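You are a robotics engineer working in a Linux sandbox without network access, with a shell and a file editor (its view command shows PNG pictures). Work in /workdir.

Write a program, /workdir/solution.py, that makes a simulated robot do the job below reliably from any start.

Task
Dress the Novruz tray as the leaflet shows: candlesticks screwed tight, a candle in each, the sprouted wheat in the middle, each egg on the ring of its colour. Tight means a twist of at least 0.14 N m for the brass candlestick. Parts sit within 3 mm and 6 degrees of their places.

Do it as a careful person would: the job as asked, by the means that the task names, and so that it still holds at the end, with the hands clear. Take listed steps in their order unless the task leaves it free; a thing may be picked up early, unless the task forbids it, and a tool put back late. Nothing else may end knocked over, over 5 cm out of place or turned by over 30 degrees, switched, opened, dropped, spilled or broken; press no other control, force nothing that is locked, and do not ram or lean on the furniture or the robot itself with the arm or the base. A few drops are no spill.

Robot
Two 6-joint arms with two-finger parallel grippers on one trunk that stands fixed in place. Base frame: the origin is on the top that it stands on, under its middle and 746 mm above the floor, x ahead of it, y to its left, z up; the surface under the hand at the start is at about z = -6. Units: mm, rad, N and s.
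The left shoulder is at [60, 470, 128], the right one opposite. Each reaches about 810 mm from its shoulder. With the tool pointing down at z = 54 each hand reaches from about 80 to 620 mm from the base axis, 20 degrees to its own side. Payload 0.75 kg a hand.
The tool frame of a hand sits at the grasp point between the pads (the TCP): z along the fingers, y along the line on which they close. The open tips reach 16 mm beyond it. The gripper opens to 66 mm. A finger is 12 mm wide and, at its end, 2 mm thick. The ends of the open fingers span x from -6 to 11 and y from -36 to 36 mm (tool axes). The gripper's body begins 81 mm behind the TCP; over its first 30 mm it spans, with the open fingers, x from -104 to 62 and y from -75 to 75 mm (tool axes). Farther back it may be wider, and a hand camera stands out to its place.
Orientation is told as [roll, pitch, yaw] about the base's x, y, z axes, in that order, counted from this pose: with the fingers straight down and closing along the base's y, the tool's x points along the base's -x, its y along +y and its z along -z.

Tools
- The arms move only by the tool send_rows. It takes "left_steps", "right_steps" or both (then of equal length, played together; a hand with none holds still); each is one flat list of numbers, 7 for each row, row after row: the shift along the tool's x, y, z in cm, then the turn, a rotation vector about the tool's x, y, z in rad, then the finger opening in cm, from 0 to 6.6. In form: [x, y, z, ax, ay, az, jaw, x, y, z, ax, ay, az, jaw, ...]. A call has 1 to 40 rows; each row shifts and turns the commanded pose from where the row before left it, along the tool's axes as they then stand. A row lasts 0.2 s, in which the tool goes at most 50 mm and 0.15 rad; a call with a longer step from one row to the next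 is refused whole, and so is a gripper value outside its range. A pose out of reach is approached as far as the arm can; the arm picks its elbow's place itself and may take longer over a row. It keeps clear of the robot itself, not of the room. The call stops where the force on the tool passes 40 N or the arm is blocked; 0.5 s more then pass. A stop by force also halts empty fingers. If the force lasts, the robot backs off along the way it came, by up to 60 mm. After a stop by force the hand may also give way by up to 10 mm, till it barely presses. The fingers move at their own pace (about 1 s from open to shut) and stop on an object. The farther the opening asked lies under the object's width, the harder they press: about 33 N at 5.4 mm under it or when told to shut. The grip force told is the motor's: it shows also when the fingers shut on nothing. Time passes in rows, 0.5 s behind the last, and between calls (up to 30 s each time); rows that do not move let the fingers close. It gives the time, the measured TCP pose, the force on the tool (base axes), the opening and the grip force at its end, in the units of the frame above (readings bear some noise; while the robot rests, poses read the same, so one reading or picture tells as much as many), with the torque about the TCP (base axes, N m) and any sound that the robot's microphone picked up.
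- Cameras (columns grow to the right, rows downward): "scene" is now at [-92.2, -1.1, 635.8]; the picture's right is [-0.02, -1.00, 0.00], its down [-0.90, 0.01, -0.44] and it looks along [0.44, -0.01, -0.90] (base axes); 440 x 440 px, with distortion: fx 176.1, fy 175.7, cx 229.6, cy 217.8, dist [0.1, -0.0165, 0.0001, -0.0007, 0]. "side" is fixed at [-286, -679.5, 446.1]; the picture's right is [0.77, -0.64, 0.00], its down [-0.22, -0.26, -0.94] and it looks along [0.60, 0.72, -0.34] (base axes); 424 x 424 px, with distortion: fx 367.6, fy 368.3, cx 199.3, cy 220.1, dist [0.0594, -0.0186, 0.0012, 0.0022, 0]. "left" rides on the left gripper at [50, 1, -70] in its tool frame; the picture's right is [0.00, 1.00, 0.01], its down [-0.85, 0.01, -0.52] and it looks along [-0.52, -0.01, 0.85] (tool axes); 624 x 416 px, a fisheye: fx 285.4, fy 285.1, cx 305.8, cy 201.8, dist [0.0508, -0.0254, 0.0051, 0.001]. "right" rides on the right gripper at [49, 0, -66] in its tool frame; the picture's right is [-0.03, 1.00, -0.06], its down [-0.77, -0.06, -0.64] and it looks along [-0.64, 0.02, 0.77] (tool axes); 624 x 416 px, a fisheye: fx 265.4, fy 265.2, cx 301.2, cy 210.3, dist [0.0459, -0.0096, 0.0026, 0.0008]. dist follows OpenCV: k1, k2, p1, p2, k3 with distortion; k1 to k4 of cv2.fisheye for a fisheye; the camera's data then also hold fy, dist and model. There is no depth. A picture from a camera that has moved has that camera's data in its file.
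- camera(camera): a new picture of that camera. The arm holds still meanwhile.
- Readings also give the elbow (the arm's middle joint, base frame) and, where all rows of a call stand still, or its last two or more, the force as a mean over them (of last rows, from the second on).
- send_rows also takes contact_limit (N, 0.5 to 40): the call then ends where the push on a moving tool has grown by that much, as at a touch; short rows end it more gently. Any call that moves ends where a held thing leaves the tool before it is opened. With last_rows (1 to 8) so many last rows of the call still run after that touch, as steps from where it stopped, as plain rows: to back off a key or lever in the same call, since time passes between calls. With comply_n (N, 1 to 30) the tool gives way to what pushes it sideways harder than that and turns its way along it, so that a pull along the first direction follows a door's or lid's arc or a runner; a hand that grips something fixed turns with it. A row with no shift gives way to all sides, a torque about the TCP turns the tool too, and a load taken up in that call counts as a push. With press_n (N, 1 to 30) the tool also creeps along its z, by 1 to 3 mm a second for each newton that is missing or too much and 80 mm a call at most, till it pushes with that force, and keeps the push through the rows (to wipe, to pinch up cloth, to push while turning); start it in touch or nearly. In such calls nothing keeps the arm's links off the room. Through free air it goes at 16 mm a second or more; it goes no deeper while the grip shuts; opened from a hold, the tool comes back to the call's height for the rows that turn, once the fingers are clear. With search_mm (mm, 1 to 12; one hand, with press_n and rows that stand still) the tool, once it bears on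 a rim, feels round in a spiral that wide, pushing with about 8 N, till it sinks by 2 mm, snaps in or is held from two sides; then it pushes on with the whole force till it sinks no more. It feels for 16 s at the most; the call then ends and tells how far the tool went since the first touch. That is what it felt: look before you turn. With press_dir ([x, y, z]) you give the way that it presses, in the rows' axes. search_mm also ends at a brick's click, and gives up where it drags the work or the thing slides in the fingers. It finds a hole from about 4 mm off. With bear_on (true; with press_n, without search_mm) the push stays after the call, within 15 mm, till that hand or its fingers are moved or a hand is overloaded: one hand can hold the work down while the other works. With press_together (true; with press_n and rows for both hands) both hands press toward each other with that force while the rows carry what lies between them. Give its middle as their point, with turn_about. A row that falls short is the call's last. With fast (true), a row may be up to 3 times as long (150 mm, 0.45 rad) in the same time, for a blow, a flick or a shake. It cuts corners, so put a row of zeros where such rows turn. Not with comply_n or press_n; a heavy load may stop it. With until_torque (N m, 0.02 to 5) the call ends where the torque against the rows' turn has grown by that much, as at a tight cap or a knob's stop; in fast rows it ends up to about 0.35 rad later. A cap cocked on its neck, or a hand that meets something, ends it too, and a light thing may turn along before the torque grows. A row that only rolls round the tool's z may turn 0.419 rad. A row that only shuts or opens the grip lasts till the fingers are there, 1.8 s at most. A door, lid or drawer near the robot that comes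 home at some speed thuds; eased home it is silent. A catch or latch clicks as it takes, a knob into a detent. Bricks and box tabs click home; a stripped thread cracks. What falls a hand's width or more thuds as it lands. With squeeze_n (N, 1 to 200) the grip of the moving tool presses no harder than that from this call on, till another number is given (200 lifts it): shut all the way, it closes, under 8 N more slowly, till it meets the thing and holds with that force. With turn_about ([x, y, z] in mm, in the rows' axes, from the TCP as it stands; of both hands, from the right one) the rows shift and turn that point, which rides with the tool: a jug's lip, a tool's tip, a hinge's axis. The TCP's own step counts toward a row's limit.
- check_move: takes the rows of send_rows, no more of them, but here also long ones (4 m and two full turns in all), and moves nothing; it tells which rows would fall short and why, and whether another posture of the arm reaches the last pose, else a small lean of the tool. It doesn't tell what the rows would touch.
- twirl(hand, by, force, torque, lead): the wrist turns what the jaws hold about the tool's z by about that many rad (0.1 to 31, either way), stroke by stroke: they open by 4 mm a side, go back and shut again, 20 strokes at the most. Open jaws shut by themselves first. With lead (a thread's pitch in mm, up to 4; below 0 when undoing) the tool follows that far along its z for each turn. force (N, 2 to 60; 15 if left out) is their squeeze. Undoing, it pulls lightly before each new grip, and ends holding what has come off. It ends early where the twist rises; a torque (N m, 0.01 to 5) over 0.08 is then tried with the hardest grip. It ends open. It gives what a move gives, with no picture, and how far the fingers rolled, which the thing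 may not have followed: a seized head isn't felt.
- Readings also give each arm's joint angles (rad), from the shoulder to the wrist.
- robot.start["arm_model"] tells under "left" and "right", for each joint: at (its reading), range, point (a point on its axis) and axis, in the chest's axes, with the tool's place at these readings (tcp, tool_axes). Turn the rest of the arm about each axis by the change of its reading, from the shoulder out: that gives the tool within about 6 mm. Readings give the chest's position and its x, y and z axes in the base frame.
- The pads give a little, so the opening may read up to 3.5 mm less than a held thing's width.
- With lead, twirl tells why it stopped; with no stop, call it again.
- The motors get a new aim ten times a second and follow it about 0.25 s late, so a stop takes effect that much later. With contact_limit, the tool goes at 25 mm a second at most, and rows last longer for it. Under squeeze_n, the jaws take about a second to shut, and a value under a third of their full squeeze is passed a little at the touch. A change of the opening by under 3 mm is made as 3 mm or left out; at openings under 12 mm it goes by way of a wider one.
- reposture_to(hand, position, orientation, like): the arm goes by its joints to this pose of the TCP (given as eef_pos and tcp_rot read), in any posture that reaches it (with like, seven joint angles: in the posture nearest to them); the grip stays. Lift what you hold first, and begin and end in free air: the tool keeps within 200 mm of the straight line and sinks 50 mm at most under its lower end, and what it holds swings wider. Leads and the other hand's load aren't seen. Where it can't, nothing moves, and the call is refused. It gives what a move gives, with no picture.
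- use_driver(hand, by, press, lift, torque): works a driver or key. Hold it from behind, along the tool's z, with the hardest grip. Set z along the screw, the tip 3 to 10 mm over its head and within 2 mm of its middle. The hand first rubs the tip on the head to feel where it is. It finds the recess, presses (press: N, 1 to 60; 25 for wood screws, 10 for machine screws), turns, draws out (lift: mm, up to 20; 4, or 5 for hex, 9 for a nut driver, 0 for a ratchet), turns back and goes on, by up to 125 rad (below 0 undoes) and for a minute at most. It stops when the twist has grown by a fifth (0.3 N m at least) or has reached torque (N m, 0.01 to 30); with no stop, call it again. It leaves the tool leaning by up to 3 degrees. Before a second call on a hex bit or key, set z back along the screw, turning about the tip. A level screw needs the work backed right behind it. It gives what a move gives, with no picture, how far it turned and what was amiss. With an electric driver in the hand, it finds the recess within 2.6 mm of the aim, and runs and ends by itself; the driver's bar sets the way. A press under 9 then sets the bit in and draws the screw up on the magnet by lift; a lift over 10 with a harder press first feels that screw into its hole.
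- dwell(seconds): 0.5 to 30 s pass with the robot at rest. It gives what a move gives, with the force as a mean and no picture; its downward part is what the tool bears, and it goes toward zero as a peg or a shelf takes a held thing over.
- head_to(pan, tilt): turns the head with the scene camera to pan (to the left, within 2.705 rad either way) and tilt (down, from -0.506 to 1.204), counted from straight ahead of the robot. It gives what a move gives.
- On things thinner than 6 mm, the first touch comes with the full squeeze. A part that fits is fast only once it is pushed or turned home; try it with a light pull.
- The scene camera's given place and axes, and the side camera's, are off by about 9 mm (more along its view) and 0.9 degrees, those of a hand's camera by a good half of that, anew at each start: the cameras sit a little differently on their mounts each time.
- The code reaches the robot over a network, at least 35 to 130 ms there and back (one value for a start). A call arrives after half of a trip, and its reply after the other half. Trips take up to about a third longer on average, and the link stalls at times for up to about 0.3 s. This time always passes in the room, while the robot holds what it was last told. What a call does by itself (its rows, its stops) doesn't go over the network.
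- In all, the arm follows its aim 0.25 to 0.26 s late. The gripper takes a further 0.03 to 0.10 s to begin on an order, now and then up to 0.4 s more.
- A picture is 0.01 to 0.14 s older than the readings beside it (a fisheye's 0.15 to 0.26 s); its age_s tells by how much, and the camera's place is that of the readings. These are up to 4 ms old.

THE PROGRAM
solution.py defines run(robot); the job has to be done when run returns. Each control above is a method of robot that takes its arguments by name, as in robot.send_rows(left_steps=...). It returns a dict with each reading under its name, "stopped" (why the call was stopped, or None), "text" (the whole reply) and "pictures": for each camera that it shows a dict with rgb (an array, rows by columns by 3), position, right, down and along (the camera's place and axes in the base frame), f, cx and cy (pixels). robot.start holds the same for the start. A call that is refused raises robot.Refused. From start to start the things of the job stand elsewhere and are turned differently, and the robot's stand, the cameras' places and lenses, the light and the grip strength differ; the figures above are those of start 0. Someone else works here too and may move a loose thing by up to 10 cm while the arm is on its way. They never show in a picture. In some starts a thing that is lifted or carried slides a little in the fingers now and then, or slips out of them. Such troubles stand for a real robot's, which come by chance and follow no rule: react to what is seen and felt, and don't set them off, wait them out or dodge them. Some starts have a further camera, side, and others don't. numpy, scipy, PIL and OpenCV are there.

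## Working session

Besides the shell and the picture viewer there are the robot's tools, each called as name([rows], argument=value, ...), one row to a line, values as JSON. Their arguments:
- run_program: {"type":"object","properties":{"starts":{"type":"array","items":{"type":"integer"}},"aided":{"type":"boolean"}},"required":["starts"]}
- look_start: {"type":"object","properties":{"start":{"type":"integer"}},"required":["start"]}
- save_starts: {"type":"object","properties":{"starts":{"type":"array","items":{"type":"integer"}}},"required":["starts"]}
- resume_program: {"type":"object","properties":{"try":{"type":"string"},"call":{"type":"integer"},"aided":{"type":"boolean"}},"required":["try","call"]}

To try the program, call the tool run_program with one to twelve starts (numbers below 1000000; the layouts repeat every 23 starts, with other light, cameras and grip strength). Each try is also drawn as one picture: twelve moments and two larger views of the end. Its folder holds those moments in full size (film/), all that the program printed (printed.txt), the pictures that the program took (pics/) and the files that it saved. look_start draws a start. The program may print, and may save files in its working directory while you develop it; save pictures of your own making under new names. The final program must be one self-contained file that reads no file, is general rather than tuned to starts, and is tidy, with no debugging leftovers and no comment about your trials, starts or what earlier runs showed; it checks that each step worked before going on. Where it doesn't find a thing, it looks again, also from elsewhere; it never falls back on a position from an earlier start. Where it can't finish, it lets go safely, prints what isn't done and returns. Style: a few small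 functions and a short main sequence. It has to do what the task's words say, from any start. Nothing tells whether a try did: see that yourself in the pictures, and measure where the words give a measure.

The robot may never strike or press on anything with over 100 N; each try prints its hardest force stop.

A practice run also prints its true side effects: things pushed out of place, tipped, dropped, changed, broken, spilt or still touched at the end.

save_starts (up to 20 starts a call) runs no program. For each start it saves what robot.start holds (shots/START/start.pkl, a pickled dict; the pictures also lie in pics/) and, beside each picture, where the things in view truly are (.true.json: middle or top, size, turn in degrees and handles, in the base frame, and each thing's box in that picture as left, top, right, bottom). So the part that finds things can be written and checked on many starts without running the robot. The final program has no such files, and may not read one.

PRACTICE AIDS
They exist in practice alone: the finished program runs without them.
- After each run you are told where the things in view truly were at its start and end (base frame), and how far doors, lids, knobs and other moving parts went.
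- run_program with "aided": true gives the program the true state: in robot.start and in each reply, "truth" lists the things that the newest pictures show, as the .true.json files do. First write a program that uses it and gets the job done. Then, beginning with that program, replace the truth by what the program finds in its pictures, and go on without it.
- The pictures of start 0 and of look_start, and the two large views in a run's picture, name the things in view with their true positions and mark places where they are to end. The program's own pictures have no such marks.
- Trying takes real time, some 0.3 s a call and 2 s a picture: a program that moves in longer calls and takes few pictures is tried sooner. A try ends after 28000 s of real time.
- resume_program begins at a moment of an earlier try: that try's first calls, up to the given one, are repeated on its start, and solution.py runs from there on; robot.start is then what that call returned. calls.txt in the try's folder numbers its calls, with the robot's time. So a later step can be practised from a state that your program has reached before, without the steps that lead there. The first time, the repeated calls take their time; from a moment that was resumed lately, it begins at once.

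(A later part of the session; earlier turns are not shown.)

```bash
cd /workdir; cat src/40_arm.py src/45_moving.py src/50_calib.py
```

```text
# ---------------------------------------------------------------- arms

UPPER_ARM, FOREARM, HAND = 305.94, 300.0, 199.7
GAZE = np.array([-0.55, 0, 0.835])  # from a hand's camera to its pads
JOINT_LOW = np.array([-2.9, -0.9, 0.36, -2.0, 0.3, -2.9])
JOINT_HIGH = np.array([2.9, 1.36, 2.75, 2.0, 2.1, 2.9])
# How far the joint zeros, the arm's stand and the camera's mount may be off.
ERROR_SPREAD = np.r_[np.radians([1.5, 1, 1.2, 3, 2, 1.5]), [0.5, 0.5, 0.01, 3, 3, 0.3], [0.3, 0.3, 0.3, 4, 4, 4]]


def forward(shoulder, q):
    """Tool poses for joint angles (waist, upper arm, elbow, forearm roll, wrist pitch, wrist roll)."""
    upper = Rotation.from_euler("ZY", q[..., :2])
    fore = upper * Rotation.from_rotvec(q[..., 2:3] * Y)
    tool = fore * Rotation.from_euler("ZYZ", q[..., 3:])
    return pose(tool.as_matrix(), shoulder + UPPER_ARM * upper.apply(Z) + FOREARM * fore.apply(Z) + HAND * tool.apply(Z))


def inverse(shoulder, T, bend=0.0):
    """Joint angles for tool poses; where one is out of reach, the elbow's angle is bend."""
    x, y, z = np.moveaxis(T[..., :3, 3] - HAND * T[..., :3, 2] - shoulder, -1, 0)
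    cosine = (x * x + y * y + z * z - UPPER_ARM ** 2 - FOREARM ** 2) / (2 * UPPER_ARM * FOREARM)
    elbow = np.arccos(np.clip(cosine, -1, np.cos(bend)))
    waist = np.arctan2(y, x)
    upper = np.arctan2(np.hypot(x, y), z) - np.arctan2(FOREARM * np.sin(elbow), UPPER_ARM + FOREARM * np.cos(elbow))
    M = Rotation.from_euler("ZY", np.stack([waist, upper + elbow], -1)).inv().as_matrix() @ T[..., :3, :3]
    return np.stack([waist, upper, elbow, np.arctan2(M[..., 1, 2], M[..., 0, 2]),
                     np.arccos(np.clip(M[..., 2, 2], -1, 1)), np.arctan2(M[..., 2, 1], -M[..., 2, 0])], -1)


def in_range(q, beyond=0.0):
    return np.all((q > JOINT_LOW - beyond) & (q < JOINT_HIGH + beyond), -1)


def finger_points(gap):
    """Points on either finger, in the tool frame."""
    sections = [(-22, 24, 33), (-26, 33, 33), (-21, 25, 29), (-8, 14, 10), (-2, 8.5, 2)]
    heights = [16, 12, 7, 1, -6, -15, -26, -38, -50, -65]
    finger = np.vstack([grid([low, (low + high) / 2, high], gap / 2 + np.linspace(0, thick, 2 + int(thick / 20)), [z])
                        for z, (low, high, thick) in zip(heights, blend(heights, [-81, -50, -38, 0, 16], sections))])
    return finger, finger * [1, -1, 1]


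@functools.lru_cache(40)
def hand_points(gap):
    """Points on the whole hand, in the tool frame."""
    rail = grid(np.linspace(-30, 30, 6), np.linspace(-75, 75, 13), [-81, -107])
    spine = trace([(-35, 0, -90), (-92, 0, -90), (-113, 0, -99), (-124, 0, -122), (-92, 0, -153)], 12)[0]
    bracket = np.vstack([spine + y * Y for y in np.linspace(-23, 23, 5)])
    wrist = revolve(grid([42], np.linspace(-230, -125, 7)), 16)
    return np.vstack([*finger_points(gap), rail, bracket, grid([38, 50, 62], [-8, 8], [-70, -93]), wrist])


def lead(q, way):
    """How far the aim of the soft, sticky joints has to run ahead of q while they move that way."""
    far = (UPPER_ARM * np.sin(q[..., 1:2]) + FOREARM * np.sin(q[..., 1:2] + q[..., 2:3]) - 250) / 290
    sag = [0, -8, -7, 1, -1, 0] + far * [0, -14.5, 0, 0, 0, 0]
    friction = [5.3, 5, 4.3, 3, 2.7, 2.5] + far.clip(0) * [0, 9.5, 0, 0, 0, 0]
    return (sag + way * friction) / 1000


class Arm:
    """One arm. Joint angles q are as the motors read them; poses are true ones, by way of the calibration."""

    def __init__(self, robot, side):
        self.robot, self.side, self.sign = robot, side, 1 if side == "left" else -1
        self.shoulder = np.add(robot.start["chest position"], robot.start["arm_model"][side]["point"][1])
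        self.errors = np.zeros(len(ERROR_SPREAD))
        self.read(robot.start)
        self.aim, self.adrift, self.way, self.trim = self.q, True, np.ones(6), np.zeros(6)
        self.jaw, self.held, self.load, self.partner = 66.0, None, np.zeros((0, 3)), None
        self.mount = inv(forward(self.shoulder, self.q)) @ View(robot.start["pictures"][side]).pose

    def read(self, reply):
        R = Rotation.from_euler("xyz", reply[self.side + "_tcp_rot"]).as_matrix() @ DOWN
        self.q = inverse(self.shoulder, pose(R, reply[self.side + "_eef_pos"]))
        self.gap, self.readings = reply[self.side + "_finger_gap"], list(reply[self.side + "_joint angles"])
        return reply

    def base(self):
        foot = self.shoulder * [1, 1, 0]
        return shift(foot) @ nudge(self.errors[6:12]) @ shift(-foot)

    def tool(self, q=None):
        return self.base() @ forward(self.shoulder, (self.q if q is None else q) + self.errors[:6])

    def joints(self, T):
        return inverse(self.shoulder, inv(self.base()) @ T, 0.34 + self.errors[2]) - self.errors[:6]

    def camera(self):
        return self.mount @ nudge(self.errors[12:])

    def outline(self, q, hand):
        """Where points of the hand, and points on the forearm, are for rows of joint angles."""
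        T = self.tool(q)
        along = Rotation.from_euler("ZY", np.c_[q[:, 0], q[:, 1] + q[:, 2]]).as_matrix()
        forearm = apply(pose(along, T[:, :3, 3] - HAND * T[:, :3, 2]), grid([28], [-28, 0, 28], np.arange(-180, 0, 20)))
        return np.concatenate([apply(T, hand), forearm], 1)

    def look(self):
        """A picture by the hand's camera, taken once the arm has come to rest."""
        for _ in range(4):
            view = View(self.robot.camera(camera=self.side)["pictures"][self.side])
            before, self.q = self.q, inverse(self.shoulder, view.pose @ inv(self.mount))
            dbg('creep', (self.q - before) * 1000)
            if abs(self.q - before).max() < 0.003:
                break
        view.arm, view.q, view.pose = self, self.q, self.tool() @ self.camera()
        return view

    def past_fingers(self, view):
        return view.without(apply(self.tool(), finger) for finger in finger_points(self.gap))

    def aimed(self, eye, target, heading, lean):
        """Tool poses that put the camera at eye and show target lean rad off the fingers' direction."""
        R = rot(np.multiply.outer(heading, Z)) @ DOWN
        R = swing(R @ [-np.sin(lean), 0, np.cos(lean)], unit(target - eye)) @ R
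        return pose(R, eye - R @ self.camera()[:3, 3])

    def line(self, q, step):
        """Joint angles along a straight shift of the tool from q, as far as the joints allow."""
        q = self.joints(shift(np.linspace(0, step, 3 + int(norm(step) / 25))) @ self.tool(q))
        return q.clip(JOINT_LOW - 0.04, JOINT_HIGH + 0.04)

    def rows(self, path, pace, rest):
        """Rows for send_rows that ease the arm along a path of joint angles, pace mm a row at most."""
        aims = [self.aim]
        for a, b in zip([self.q, *path], path):
            self.way = np.where(abs(b - a) > 0.0015, np.sign(b - a), self.way)
            q = np.linspace(a, b, 30)
            aims += list(q + lead(q, self.way) + self.trim)
        T = forward(self.shoulder, np.array(aims))
        steps = inv(T[:-1]) @ T[1:]
        run = np.r_[0, np.cumsum(np.maximum(norm(steps[:, :3, 3]) / pace, norm(rotvec(steps[:, :3, :3])) * 330 / pace))]
        speeds = np.array([0.2])
        while speeds.sum() < run[-1]:
            ramp = np.minimum(0.2 + 0.4 * np.arange(len(speeds) + 1), 1)
            speeds = np.minimum(ramp, ramp[::-1])
        T = forward(self.shoulder, blend(np.r_[0, np.cumsum(speeds) / speeds.sum(), [1] * rest] * run[-1], run, aims))
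        steps = inv(T[:-1]) @ T[1:]
        self.aim = aims[-1]
        return np.c_[steps[:, :3, 3] / 10, rotvec(steps[:, :3, :3]), np.full(len(steps), self.jaw / 10)]

    def call(self, control, **arguments):
        """Use one of the robot's controls; gives what stopped it, if anything. A stop resets the aims of both arms."""
        try:
            reply = self.read(control(**arguments))
        except self.robot.Refused as refusal:
            return str(refusal)
        if reply["stopped"]:
            self.partner.aim, self.partner.adrift = self.partner.q, True
        self.partner.read(reply)
        return reply["stopped"] or next((name for name in reply if "out of reach" in name), None)

    def send(self, rows, **options):
        return self.call(self.robot.send_rows, **{self.side + "_steps": np.ravel(rows).tolist()}, **options)

    def follow(self, path, pace=46, rest=0):
        rows = self.rows(path, pace, rest)
        for first in range(0, len(rows), 40):
            trouble = self.send(rows[first:first + 40])
            if trouble:
                self.aim, self.adrift = self.q, True
                raise Setback(trouble)
        dbg('LEAD', self.side, len(rows), *np.round(np.r_[self.q, self.aim - self.q, path[-1] - self.q] * 1000, 1), *self.way)

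    def anchor(self):
        """Make sure of the commanded pose again, after calls that shift it by themselves."""
        T = forward(self.shoulder, self.aim)
        orientation = Rotation.from_matrix(T[:3, :3] @ DOWN).as_euler("xyz")
        self.adrift = self.call(self.robot.reposture_to, hand=self.side, position=T[:3, 3].tolist(),
                                orientation=orientation.tolist(), like=self.readings)
        self.trim *= 0

    def ease(self, *poses, pace=7):
        """Take the tool slowly through poses near by."""
        path = self.joints(np.array(poses))
        short = norm((self.tool(path) - poses)[:, :3, 3]).max()
        if short > 1 or abs(path - self.q).max() > 0.8 or not in_range(path, 0.15).all():
            raise Setback("the pose is out of reach")
        self.follow(path, pace)

    def settle(self, T, point=Z, tolerance=np.inf):
        """Ease the tool to T through free air, correcting till a point that rides with it lies within tolerance."""
        for attempt in range(5):
            self.ease(T)
            lag = self.joints(T) - self.q
            if abs(lag + self.trim).max() > 0.05:
                self.trim *= 0
                raise Setback("something holds the arm up")
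            self.trim = np.clip(self.trim + 0.6 * lag, -0.025, 0.025)
            miss = apply(self.tool(), point) - apply(T, point)
            dbg('settle', miss, (self.q - self.joints(T)) * 1000)
            if norm(miss * [1, 1, 0.4]) < tolerance * (1 + 0.2 * attempt):
                break

    def stay(self):
        """Aim at where the arm is, so that it leans on nothing."""
        self.way = np.zeros(6)
        self.follow([self.q])

    def roll(self, by, torque):
        """Turn the wrist, slowly, till the twist has grown by torque; tells whether it has."""
        stopped = self.send([[0, 0, 0, 0, 0, by / 40, self.jaw / 10]] * 40, until_torque=torque)
        self.aim = self.q if stopped else self.aim + [0, 0, 0, 0, 0, by]
        self.adrift = self.adrift or stopped
        dbg('roll', by, self.q[5], self.gap, REC.last)
        if stopped and "torque" not in stopped:
            raise Setback(stopped)
        return bool(stopped)

    def grip(self, jaw, squeeze=200):
        self.jaw = jaw
        self.send([[0, 0, 0, 0, 0, 0, jaw / 10]] * 3, squeeze_n=squeeze)
        dbg('grip', jaw, self.gap)


# ---------------------------------------------------------------- moving clear of things


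class Relief:
    """A height map of all that stands on the table."""

    CELL, CORNER, CELLS = 2.0, np.array([-200, -760]), (500, 760)
    MARGINS = np.float32([-6, -2, 0, 2, 4, 6, 10, 16, 28])

    def __init__(self, points, floor):
        top = np.full(self.CELLS, floor, np.float32)
        np.maximum.at(top, self.cells(points), points[:, 2])
        self.top = cv2.morphologyEx(top, cv2.MORPH_CLOSE, np.ones((3, 3)))
        layers = []
        for margin in self.MARGINS:
            span = np.arange(-abs(margin), abs(margin) + 1, self.CELL)
            disc = np.uint8(np.hypot(span, span[:, None]) <= abs(margin) + 0.5)
            layers.append((cv2.dilate if margin > 0 else cv2.erode)(self.top, disc))
        self.layers = np.stack(layers, -1)

    def cells(self, points):
        index = np.clip(np.int32((points[..., :2] - self.CORNER) / self.CELL + 0.5), 0, np.subtract(self.CELLS, 1))
        return index[..., 0], index[..., 1]

    def clearance(self, points):
        return np.minimum(np.float32(points[..., 2:]) - self.layers[self.cells(points)], self.MARGINS).max(-1)

    def risk(self, arm, q, opening=None):
        """How near the arm comes to things: 0 with room to spare, 1 at a touch.

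        With an opening, the hand is about to grip or let go, and its fingertips need little room.
        """
        room, hand = (6, hand_points(opening)) if opening else (28, np.vstack([hand_points(arm.gap), arm.load]))
        points = arm.outline(q, hand)
        up = norm(points[0] - apply(arm.tool(q[0]), 16 * Z))
        wanted, doubt = np.minimum(room + 0.16 * up, 28), np.minimum(0.02 * up, 4)
        return ((wanted - np.maximum(self.clearance(points), -12)) / (wanted - doubt)).max(1).clip(0)

    def screened(self, eyes, target):
        """The share of the target's surroundings that is hidden from each eye."""
        ends = target + 15 * level(around(5))[:, None] + 8 * Z
        rays = ends + unit(eyes[:, None, None] - ends) * np.arange(20, 260, 8)[:, None]
        return (rays[..., 2] < self.top[self.cells(rays)]).any(2).mean(1)


# Swerves of waist, upper arm and elbow in the middle of a route.
ARCHES = [(0, 0, 0), (0, -0.3, 0.15), (0, -0.35, 0.5), (0, -0.7, 0.8), (0, 0, -0.3), (0.35, -0.2, 0.1), (-0.35, -0.2, 0.1)]


def routes(arm, goal):
    """Paths of joint angles that go up, across and down, each with its detour."""
    heights = (0, 30, 70, 130, 220)
    ups, downs = ([arm.line(q, height * Z) for height in heights] for q in (arm.q, goal))
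    share = np.linspace(0, 1, 10 + int(abs(goal - arm.q).max() * 14))[:, None]
    for (rise, up), (fall, down), arch in itertools.product(zip(heights, ups), zip(heights, downs), ARCHES):
        across = up[-1] + share * (down[-1] - up[-1]) + np.sin(np.pi * share) * [*arch, 0, 0, 0]
        across = across.clip(JOINT_LOW - 0.04, JOINT_HIGH + 0.04)
        path = np.vstack([up[1:], across[1:-1], down[:0:-1], goal])
        if not rise + fall or abs(np.diff(path, axis=0)).max() < 0.6:
            yield (rise + fall) / 100 + 3 * norm(arch), across, path


def travel(arm, goal, relief, rest=0):
    """Go to joint angles by the shortest route that keeps clear of things."""
    if arm.adrift and relief.risk(arm, arm.q[None])[0] == 0 and arm.tool()[2, 3] > 100:
        arm.anchor()
    best = (None, np.inf)
    for detour, across, path in sorted(routes(arm, goal), key=FIRST):
        if detour < best[1]:
            risk = relief.risk(arm, across)
            best = min(best, (path, detour + 12 * risk.max() ** 2 + 8 * risk.mean()), key=SECOND)
    dbg('travel', best[1])
    arm.trim *= np.exp(-3 * abs(goal - arm.q).max())
    arm.follow(best[0], rest=rest)


def vantage(arm, target, distance, relief, screens, taken, axis):
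    """Joint angles for a clear picture of target, unlike the views already taken and not along an axis."""
    zenith, azimuth, stretch, heading = grid([0.1, 0.3, 0.5, 0.75], around(8), [1, 1.25, 1.6], around(12)).T
    ways = np.sin(zenith)[:, None] * level(azimuth) + np.cos(zenith)[:, None] * Z
    eyes = target + ways * distance * stretch[:, None]
    q = arm.joints(arm.aimed(eyes, target, heading, 0.25))
    cost = 0.5 * abs(q - arm.q).max(1) + 3 * zenith ** 2 + 2 * stretch + 100 * ~in_range(q)
    cost += 8 * np.maximum(abs(ways @ axis) - 0.7, 0) / 0.3
    for view in taken:
        cost += 5 * np.maximum(0.65 - angle(ways, view.pose[:3, 3] - target), 0)
    best = np.argsort(cost)[:400]
    cost = cost[best] + 8 * relief.risk(arm, q[best]) + 4 * screens.screened(eyes[best], target)
    return q[best[cost.argmin()]]


# ---------------------------------------------------------------- calibration

# Camera places: share of the way from shoulder to tray, offset forward, height, turn of the hand.
TRAY_VIEWS = [(0.44, 130, 260, 1.0), (0.84, -60, 320, 0.8), (0.89, -70, 200, 0.8), (0.67, 120, 330, -0.2),
              (0.93, 60, 190, -0.5), (0.97, 100, 200, -1.8), (0.45, 130, 270, -1.9), (0.45, -30, 320, -0.6)]


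def calibrate(arms, sightings, tray):
    """Find the errors of both arms, and the tray's pose and size, from edge matches of the tray."""
    count = len(ERROR_SPREAD)

    def adopt(x):
        arms[0].errors, arms[1].errors = x[:count], x[count:2 * count]
        for match in sightings:
            match.view.pose = match.view.arm.tool(match.view.q) @ match.view.arm.camera()
        return tray @ nudge([0, 0, *x[-5:-1]]) @ np.diag([1 + x[-1]] * 3 + [1])

    def misses(x):
        T = adopt(x)
        return np.concatenate([match.misses(T) for match in sightings])

    x, spread = np.zeros(2 * count + 5), np.r_[ERROR_SPREAD, ERROR_SPREAD, 5, 20, 20, 8, 0.1]
    for noise in (8, 2, 0.5):
        x = solve(misses, x, spread, noise, 2)
    return adopt(x), np.array([np.median(abs(match.misses(adopt(x)))) for match in sightings])


def sight_tray(arm, tray, relief):
    """Picture the tray from all round."""
    middle, sightings = tray[:3, 3], []
    way = (middle - arm.shoulder) * [1, 1, 0]
    for share, ahead, height, turn in TRAY_VIEWS:
        eyes = (arm.shoulder * [1, 1, 0] + unit(way) * share * min(norm(way), 540)
                + np.cross(Z, unit(way)) * arm.sign * ahead + height * Z + np.outer(range(5), [-25, 0, 20]))
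        q = arm.joints(arm.aimed(eyes, middle, np.full(5, np.arctan2(way[1], way[0]) + arm.sign * turn), 0.3))
        for q in q[in_range(q) & (relief.risk(arm, q) == 0)][:1]:
            travel(arm, q, relief, rest=1)
            view = arm.past_fingers(arm.look())
            seen, support = fit_tray([view], spot_tray(view, middle, 200))
            dbg('sight', support)
            if support > 0.5:
                sightings.append(view.match(TRAY, seen, 1.5))
    return sightings
```

```bash
cd /workdir; cat src/60_table.py src/70_plan.py
```

```text
# ---------------------------------------------------------------- the table and what lies on it


class Thing:
    """A thing on the table; its pose carries its scale, and is None while it is not known."""

    def __init__(self, name, model, colour=None):
        self.name, self.model, self.colour, self.pose, self.placed = name, model, colour, None, False
        self.loose = model is STICK

    @property
    def foot(self):
        return self.model.parts[0].foot * Z

    def cloud(self):
        return apply(self.pose, self.model.cloud)


def pillar(x, y, radius, height):
    points = grid(*[np.arange(-radius, radius + 1, 3)] * 2, [height])
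    return points[norm(points[:, :2]) <= radius] + [x, y, 0]


MIDDLE, EXTENT = (270, 0), (370, 620)  # the part of the table within reach
ROBOT = np.vstack([pillar(0, 0, 30, 700), pillar(0, 0, 58, 25), pillar(60, 470, 75, 400), pillar(60, -470, 75, 400),
                   grid(np.arange(-150, 178, 3), np.r_[-578:-362:3, 364:580:3], [14])])


class Table:
    """The arms and all that is known of the table."""

    def __init__(self, robot):
        self.robot, self.arms = robot, [Arm(robot, side) for side in ("left", "right")]
        self.arms[1].partner, self.arms[0].partner = self.arms
        self.tray, self.leaflet = Thing("tray", TRAY), Thing("leaflet", LEAFLET)
        self.stand, self.board = Thing("egg stand", STAND), Thing("candle board", BOARD)
        self.sticks = [Thing("candlestick", STICK, "brass") for _ in STUDS]
        self.candles = [Thing("candle", CANDLE, "red") for _ in STUDS]
        self.eggs = [Thing(colour + " egg", EGG, colour) for colour in RINGS]
        self.wheat = Thing("sprouted wheat", POT, "grass")
        self.things = [*self.eggs, self.wheat, *self.candles, *self.sticks]
        self.clutter, self.views = grid(np.arange(100, 520, 3), np.arange(-500, 500, 3), [135]), []
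        self.active = self.arms[0]

    def others(self, thing):
        return [other for other in self.things if other is not thing and other.pose is not None]

    def relief(self, without=None):
        """The height map, perhaps without one thing; the clutter, whose height is a guess, then slopes down to it."""
        fixtures = [fixture for fixture in (self.tray, self.leaflet, self.stand, self.board) if fixture.pose is not None]
        clutter, floor = self.clutter.copy(), self.tray.pose[2, 3]
        if without:
            away = norm((clutter - without.pose[:3, 3])[:, :2]) - without.model.parts[0].top
            clutter[:, 2] = np.minimum(clutter[:, 2], floor + np.maximum(away - 12, 2))
        return Relief(np.vstack([ROBOT, clutter, *map(Thing.cloud, fixtures + self.others(without))]), floor)

    def unhidden(self, view, thing, point):
        """The view without the other things that stand nearer to its camera than a point."""
        eye = view.pose[:3, 3]
        return view.without(other.cloud()[::5] for other in self.others(thing) if norm(other.pose[:3, 3] - eye) < norm(point - eye))

    def floor(self, x, y):
        """A place on the table top, as a pose with the things' scale."""
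        return pose(size(self.tray.pose) * np.eye(3), [x, y, self.tray.pose[2, 3]])

    def park(self, arm):
        home = arm.joints(pose(DOWN, [300, arm.sign * 480, 240]))
        if abs(home - arm.q).max() > 0.15:
            travel(arm, home, self.relief())

    def use(self, arm):
        """Make room for one arm."""
        self.park(arm.partner)
        self.active = arm
        return arm

    def picture(self, target, distance, taken=(), thing=None):
        near = norm((target - self.active.shoulder)[:2]) < 600
        arm, relief = self.use(self.active if near else self.arms[int(target[1] < 0)]), self.relief()
        screens, axis = (self.relief(thing), unit(thing.pose[:3, 2])) if thing else (relief, 0 * Z)
        travel(arm, vantage(arm, target, distance, relief, screens, taken, axis), relief, rest=1)
        return arm.past_fingers(arm.look())

    def on_tray(self, T):
        return norm(apply(inv(self.tray.pose), T[:3, 3])[:2]) < TRAY_RADIUS - 10

    def tray_as_seen(self, views, spread=SLIGHT):
        """The tray's pose as it shows in views from close by; where it is hidden, a tight candlestick tells it."""
        bare = [view.without(thing.cloud()[::5] for thing in self.others(None)) for view in views]
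        T, support = fit_tray(bare, self.tray.pose, spread)
        dbg('tray', (T - self.tray.pose)[:3, 3], support); shot(self.tray, T, views)
        for stick in self.sticks:
            if support < 0.3 and not stick.loose:
                shown = [self.unhidden(view, stick, stick.pose[:3, 3]) for view in views]
                seen, support = fit(STICK, stick.pose, shown, (8, 6, 4, 3, 2), SLIGHT)
                dbg('by stick', (seen - stick.pose)[:3, 3], support); shot(stick, seen, views)
                T = seen @ inv(stick.pose) @ self.tray.pose
        if support >= 0.3 and apart(T, self.tray.pose) < 8:
            return T
        if any(view.match(TRAY, self.tray.pose, 2).shown > 150 and (view.pose - T)[2, 3] > 45 for view in bare):
            raise Setback("the tray is not where it was")
        return self.tray.pose

    def move_tray(self, T):
        """Note a new pose of the tray; what stands on it goes with it."""
        for thing in self.others(None):
            if self.on_tray(thing.pose):
                thing.pose = T @ inv(self.tray.pose) @ thing.pose
        self.tray.pose = T


def find_tray(table):
    """Look for the tray from above."""
    before, views = table.tray.pose, []
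    for _ in range(4):
        views.append(table.picture(before[:3, 3], 290, views))
        found = []
        for T in (before, spot_tray(views[-1], before[:3, 3], 240, [size(before)])):
            load = [apply(T @ inv(before), thing.cloud()[::5]) for thing in table.things if thing.placed]
            found.append(fit_tray([views[-1].without(load)], T, FLAT))
        T, support = max(found, key=SECOND)
        dbg('find_tray', (T - before)[:3, 3], [round(float(s), 2) for _, s in found]); shot(table.tray, T, views[-1:])
        if support > 0.5:
            return table.move_tray(T)
    raise Setback("the tray is nowhere to be seen")


def find_fixture(fixture, views, floor, extent, headings, spread=FLAT):
    groups = distinct(fixture.model, spot(fixture.model, None, views, floor, extent, headings, 4.0), 6, 4)
    fits = [fit(fixture.model, T, best_views(views, T[:3, 3] * [1, 1, 0], 4), (8, 6, 4, 3, 2, 2), spread)
            for group in groups for T in group]
    fixture.pose, support = max(fits, key=SECOND, default=(fixture.pose, 0))
    dbg(fixture.name, support, fixture.pose[:3, 3])


def find_clutter(table):
    """Points on top of whatever else lies about; the far end of the table, which shows poorly, counts as taken."""
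    xs, ys, z = np.arange(170, 720, 3.0), np.arange(-740, 740, 3.0), table.tray.pose[2, 3]
    points, table.clutter = grid(xs, ys, [z]), ROBOT[:1]
    known = table.relief().clearance(points + Z).reshape(len(xs), len(ys)) < 0.5
    patches = np.uint8((overhead(table.views, xs, ys, z + 15, covered) > 0.4) & ~known)
    heaps = ndimage.binary_dilation(broad(patches, 6), iterations=2, mask=patches) | (xs[:, None] > 510)
    height = np.minimum(12 * ndimage.distance_transform_edt(heaps), 85).ravel()
    return (points + height[:, None] * Z)[height > 0]


def rate(table, thing, T, support, views):
    """How likely a fit is the thing: by its edges, by its colour and by not being sunk in the table or tray."""
    sunk = table.tray.pose[2, 3] + TRAY_FLOOR * table.on_tray(T) - apply(T, thing.model.cloud)[:, 2].min()
    return support * min(1, 2 * tinted(thing.model, thing.colour, T, views)) * np.interp(sunk, [4, 10], [1, 0.3])


def candidates(table, thing, views, floor, extent, places):
    """Poses that a thing may have, each with a rating up to 1; best first."""
    taken = cKDTree(np.vstack([apply(other.pose, 0.5 * other.model.cloud[::9]) for other in table.others(thing)] + [ROBOT[:1]]))
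    found = spot(thing.model, thing.colour, views, floor, extent, around(24), 2.0)
    found = [T for T in found if taken.query(apply(T, thing.model.heart))[0] > 14]
    standing, lying = [T for T in found if tilt(T) < 1], [T for T in found if tilt(T) > 1]
    rated = []
    for group in distinct(thing.model, standing, places, 1) + distinct(thing.model, lying, places, 5):
        near = best_views(views, group[0][:3, 3], 4)
        group += [shift(7 * way) @ T for T in group if tilt(T) < 1 for way in level(around(4))]
        T, _ = max((fit(thing.model, T, near, (6, 4, 3), freedom(thing, T)) for T in group), key=SECOND)
        T, support = fit(thing.model, T, near, (4, 3, 2), freedom(thing, T))
        rated.append((T, rate(table, thing, T, support, near)))
    return sorted(rated, key=SECOND, reverse=True)


def freedom(thing, T):
    """Things with a flat foot stand straight, if they stand."""
    return UPRIGHT if thing.model is not EGG and tilt(T) < 0.5 else LOOSE


def survey(table):
    """Picture the whole table, and note where the egg stand and the candle board are."""
    table.views = []
    for arm in table.arms:
        for x, y in [(130, 420), (290, 420), (450, 400), (450, 220), (330, 40), (290, 220), (130, 160)]:
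            table.views.append(table.picture(np.array([x, arm.sign * y, 0]), 340))
    find_fixture(table.stand, table.views, table.floor(*MIDDLE), EXTENT, around(72)[:18])
    find_fixture(table.board, table.views, table.floor(*MIDDLE), EXTENT, around(72))


def lookalikes(thing, T):
    """A pose and those that look much like it: eggs and fallen candles end for end, the candles also slid along."""
    fallen = thing.model is CANDLE and tilt(T) > 8
    flips = (0, 180) if fallen or thing.model is EGG else (0,)
    slides = (0, -14, 14) if fallen else (0,)
    return [T @ nudge([flip, 0, 0, 0, 0, slide - 2.4 * bool(flip)]) for flip in flips for slide in slides]


def grounded(table, thing, T):
    """A standing candle's foot may be hidden in its holder, but it is no higher than the board."""
    if thing.model is not CANDLE or tilt(T) > 8 or table.on_tray(T):
        return T
    above = apply(T, thing.foot)[2] - table.tray.pose[2, 3]
    return shift((np.clip(above, 0, 8 * size(T)) - above) * Z) @ T


def best_fit(table, thing, guesses, views):
    """The best close fit of a thing from guessed poses, with its rating."""
    fits = [polish(thing.model, T, views) for guess in guesses for T in lookalikes(thing, grounded(table, thing, guess))]
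    return max(((grounded(table, thing, T), rate(table, thing, T, support, views)) for T, support in fits), key=SECOND)


def inspect(table, thing, T):
    """Look closely for a thing where it should have the pose T; gives the views if it is there or near."""
    before, views = thing.pose, []
    for _ in range(3):
        expected = thing.pose = T
        for _ in range(2):
            view = table.picture(T[:3, 3], 150 + thing.model.parts[0].top, views[-1:], thing)
            views = [*views[-1:], table.unhidden(view, thing, T[:3, 3])]
        T, rating = best_fit(table, thing, [T], views)
        if rating < 0.6:
            found = candidates(table, thing, views, table.floor(*expected[:2, 3]), (150, 150), 3)
            T, rating = best_fit(table, thing, [expected, *map(FIRST, found[:2])], views)
        dbg('inspect', thing.name, T[:3, 3], tilt(T), rating, truly(table, thing, T)); shot(thing, T, views)
        sideways = min(abs(unit(view.pose[:3, 3] - T[:3, 3]) @ unit(T[:3, 2])) for view in views) < 0.85
        if rating > 0.45 and sideways and apart(T, expected) < 45:
            thing.pose = T
            return views
        if rating < 0.25:
            break
    thing.pose = before
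    return []


def locate(table, thing):
    """Find a thing's exact pose: where it was last seen, or else anywhere on the table."""
    views = thing.pose is not None and inspect(table, thing, thing.pose)
    if views:
        return views
    for fresh in (False, True):
        if fresh:
            survey(table)
        for T, rating in candidates(table, thing, table.views, table.floor(*MIDDLE), EXTENT, 8)[:3]:
            views = rating > 0.12 and inspect(table, thing, T)
            if views:
                return views
    raise Setback("it is nowhere to be seen")


def take_stock(table):
    """Note where each thing lies, so that the arms keep clear of it, and look closer at those in doubt."""
    ratings = {}
    for thing in table.things:
        found = candidates(table, thing, table.views, table.floor(*MIDDLE), EXTENT, 8)
        thing.pose, ratings[thing] = found[0] if found else (None, 0)
        dbg('survey', thing.name, [(T[:3, 3].round().tolist(), round(float(r), 2)) for T, r in found[:3]], truly(table, thing))
    for thing in table.things:
        if ratings[thing] < 0.5:
            with contextlib.suppress(Setback):
                locate(table, thing)


def spot_leaflet(table, view):
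    """Find the leaflet that stands behind the tray, roughly, in a view of the scene camera."""
    behind = shift([table.tray.pose[0, 3] + 350, 40, -5])
    find_fixture(table.leaflet, [view], behind, (220, 480), np.radians(np.arange(-15, 16, 3)), (1, 1, 5, 25, 25, 12))


def fit_leaflet(table):
    """Find the leaflet's exact place in the survey's views."""
    T = table.leaflet.pose
    T = pose(swing(T[:3, 2], Z) @ T[:3, :3], [*T[:2, 3], table.tray.pose[2, 3] + 265])
    near = best_views(table.views, apply(T, [-141, 0, -265]), 5)
    guesses = [T @ nudge(x) for x in grid([0], [0], [-4, 0, 4], [-20, -7, 7], [-15, 0, 15], [0])]
    table.leaflet.pose, _ = max((fit(LEAFLET, guess, near, (8, 6, 4, 3, 2), FLAT) for guess in guesses), key=SECOND)
    dbg('leaflet', _, truly(table, table.leaflet, table.leaflet.pose @ shift([-45, 0, -132.5])))


def get_bearings(table):
    """Find the tray and the leaflet, calibrate both arms on the tray and survey the table."""
    view = View(table.robot.start["pictures"]["scene"])
    table.tray.pose = spot_tray(view, [290, 20, -5], 280)
    table.clutter = table.clutter[abs(table.clutter[:, 1] - table.tray.pose[1, 3]) > 170]
    spot_leaflet(table, view)
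    table.leaflet.pose = shift(-25 * X) @ table.leaflet.pose
    table.park(table.arms[0])
    sightings = sum((sight_tray(table.use(arm), table.tray.pose, table.relief()) for arm in table.arms[::-1]), [])
    table.tray.pose, misses = calibrate(table.arms, sightings, table.tray.pose)
    dbg('calibrated', table.tray.pose[:3, 3], size(table.tray.pose) * 270, misses)
    table.park(table.arms[0])
    view = View(table.robot.camera(camera="scene")["pictures"]["scene"])
    seen = spot_tray(view, table.tray.pose[:3, 3], 200)
    view.pose[:3, :3] = swing(*(T[:3, 3] - view.pose[:3, 3] for T in (seen, table.tray.pose))) @ view.pose[:3, :3]
    spot_leaflet(table, view)
    survey(table)
    fit_leaflet(table)
    take_stock(table)
    table.clutter = find_clutter(table)


# ---------------------------------------------------------------- planning grasps and regrasps

# Heights on the axis at which a thing is held, the height when the hand comes from its foot, its width there, how
# much wider the fingers open, the place on the pads, the squeeze, and how deep the thing goes into its seat.
Hold = collections.namedtuple("Hold", "heights low width spare pad squeeze depth")
HOLDS = {EGG: Hold([-2.5], -2.5, 44, 12, (2.5, 0, 8), 12, 5.5), STICK: Hold([19], -25, 28, 14, (0.5, 0, 7), 200, 4.5),
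         POT: Hold([-17], -22, 56, 14, (2.5, 0, 8), 15, 9.5), CANDLE: Hold([-3, 30], -10, 19, 20, (2.5, 0, 9), 20, 21)}
LEANS, TURNS = np.radians(np.arange(-180, 180, 9)), around(36)


def opening(thing):
    return min(HOLDS[thing.model].width * size(thing.pose) + HOLDS[thing.model].spare, 66)


def grasps(thing):
    """Tool poses in the thing's frame that hold it across its axis; a lean of zero comes from its top."""
    hold = HOLDS[thing.model]
    height, lean = grid(hold.heights, LEANS).T
    height[abs(lean) > 1.8] = hold.low
    return pose(rot(np.outer(lean, Y)) @ DOWN, np.outer(height * size(thing.pose), Z)) @ shift(np.negative(hold.pad))


def retreat(tool):
    """The way up along which a thing slides out from between the fingers."""
    return unit(Z - tool[..., :3, 1] * tool[..., 2:3, 1])


def options(arm, thing, T, holds, relief, failed=()):
    """The tool poses, and their costs, for each hold turned about the axis of a thing at T."""
    tools = rigid(T) @ pose(rot(np.outer(TURNS, Z)), np.zeros(3)) @ holds[:, None]
    costs = np.full(tools.shape[:2], np.inf)
    able = (tools[..., 2, 2] < -0.33) & (abs(tools[..., 2, 1]) < 0.55)
    for back in (0, 30):
        if able.any():
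            able[able] = in_range(arm.joints(shift(back * retreat(tools[able])) @ tools[able]))
    if able.any():
        chosen = tools[able]
        q, above = arm.joints(chosen), arm.joints(shift(30 * retreat(chosen)) @ chosen)
        risk = np.maximum(relief.risk(arm, q, opening(thing)), relief.risk(arm, above, opening(thing)))
        cramp = np.exp(-np.minimum(q - JOINT_LOW, JOINT_HIGH - q).min(1) / 0.1)
        gaze, foot = chosen[:, :3, :3] @ GAZE, apply(T, thing.foot) - (chosen @ arm.mount)[:, :3, 3]
        blind = (4 * (abs(gaze @ unit(T[:3, 2])) - 0.72).clip(0) + (gaze[:, 2] + 0.3).clip(0)
                 + 1.5 * (angle(gaze, foot) - 0.42).clip(0))
        awkward = 0.4 * (1 + chosen[:, 2, 2]) + 2 * chosen[:, 2, 1] ** 2 + 0.03 * abs(q[:, 5])
        lever = (norm(chosen[:, :3, 3] - apply(T, thing.foot)) - 70).clip(0) / 80
        tried = sum(np.exp(-4 * np.sum((chosen - tool)[:, :3, :3] ** 2, (1, 2))) for tool in failed)
        costs[able] = 3 * risk ** 3 + 10 * (risk - 1).clip(0) + cramp + blind + awkward + lever + tried
    return tools, costs


def rests(table, thing, goal, relief):
    """Poses in which a thing can be set down for a new grip, with their costs."""
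    scale, middle = size(thing.pose), (thing.pose[:3, 3] + goal[:3, 3]) / 2
    spots = grid(np.arange(100, 430, 40), np.arange(-440, 441, 40), [0])
    cells = relief.cells(spots[:, None] + circles([(1, 0), (18, 0)]))
    high, low = relief.layers[cells][..., -1].max(1), relief.layers[cells][..., 0].min(1)
    flat = (high - low < 1) & (high < table.tray.pose[2, 3] + 10) & (norm(spots - table.tray.pose[:3, 3]) > TRAY_RADIUS)
    spots = (spots + high[:, None] * Z)[flat]
    spots = spots[np.argsort(norm(spots - middle))][:40]
    lying = {EGG: (100, 21.4), STICK: (81, 19.6), POT: (95, 27), CANDLE: (90, 9.6)}[thing.model]
    poses = [(pose(scale * rot(heading * Z) @ rot(np.radians(lying[0]) * Y), spot + scale * lying[1] * Z), 1.0)
             for spot in spots[::5] for heading in around(8)]
    if thing.model is EGG:
        seats = apply(table.stand.pose, NESTS + (12 + EGG_SEAT) * Z)
        seats = [seat for seat in seats if relief.clearance(seat + circles([(15, -8)])).min() > 6]
    else:
        centre = apply(table.tray.pose, TRAY_FLOOR * Z)
        free = thing.model is not POT and relief.clearance(centre + 25 * Z) > 10
        seats = np.vstack([spots] + [centre] * int(free)) - scale * thing.foot
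    return poses + [(pose(scale * np.eye(3), seat), 0.0) for seat in seats]


def plan(table, thing, goal, failed):
    """The first transfer of the cheapest series that brings a thing to its goal: arm, tool pose and where to."""
    relief, holds = table.relief(thing), grasps(thing)

    def cheapest(T):
        return np.concatenate([options(arm, thing, T, holds, relief)[1].min(1) for arm in table.arms])

    picks = [options(arm, thing, thing.pose, holds, relief, failed) for arm in table.arms]
    tools, costs = map(np.concatenate, zip(*picks))
    stops, arrive = [goal], cheapest(goal)[None]
    if (costs.min(1) + arrive).min() > 1.6:
        poses, fees = zip(*rests(table, thing, goal, relief))
        there = np.array([cheapest(T) for T in poses])
        fees = 1.2 + np.array(fees) + [(norm(T[:3, 3] - thing.pose[:3, 3]) + norm(T[:3, 3] - goal[:3, 3])) / 2000 for T in poses]
        for _ in range(3):
            arrive = np.vstack([arrive[0], there + (fees + (there + arrive.min(0)).min(1))[:, None]])
        stops += poses
    totals = costs.min(1) + arrive
    stop, hold = np.unravel_index(totals.argmin(), totals.shape)
    if totals.min() > 60:
        raise Setback("there is no way to take hold of it")
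    dbg('plan', thing.name, table.arms[hold // len(holds)].side, 'lean', np.degrees(LEANS[hold % len(LEANS)]), 'pick', costs[hold].min(), 'total', totals.min(), 'to', stop and stops[stop][:3, 3], tilt(stops[stop]))
    return table.arms[hold // len(holds)], tools[hold, costs[hold].argmin()], stops[stop]
```

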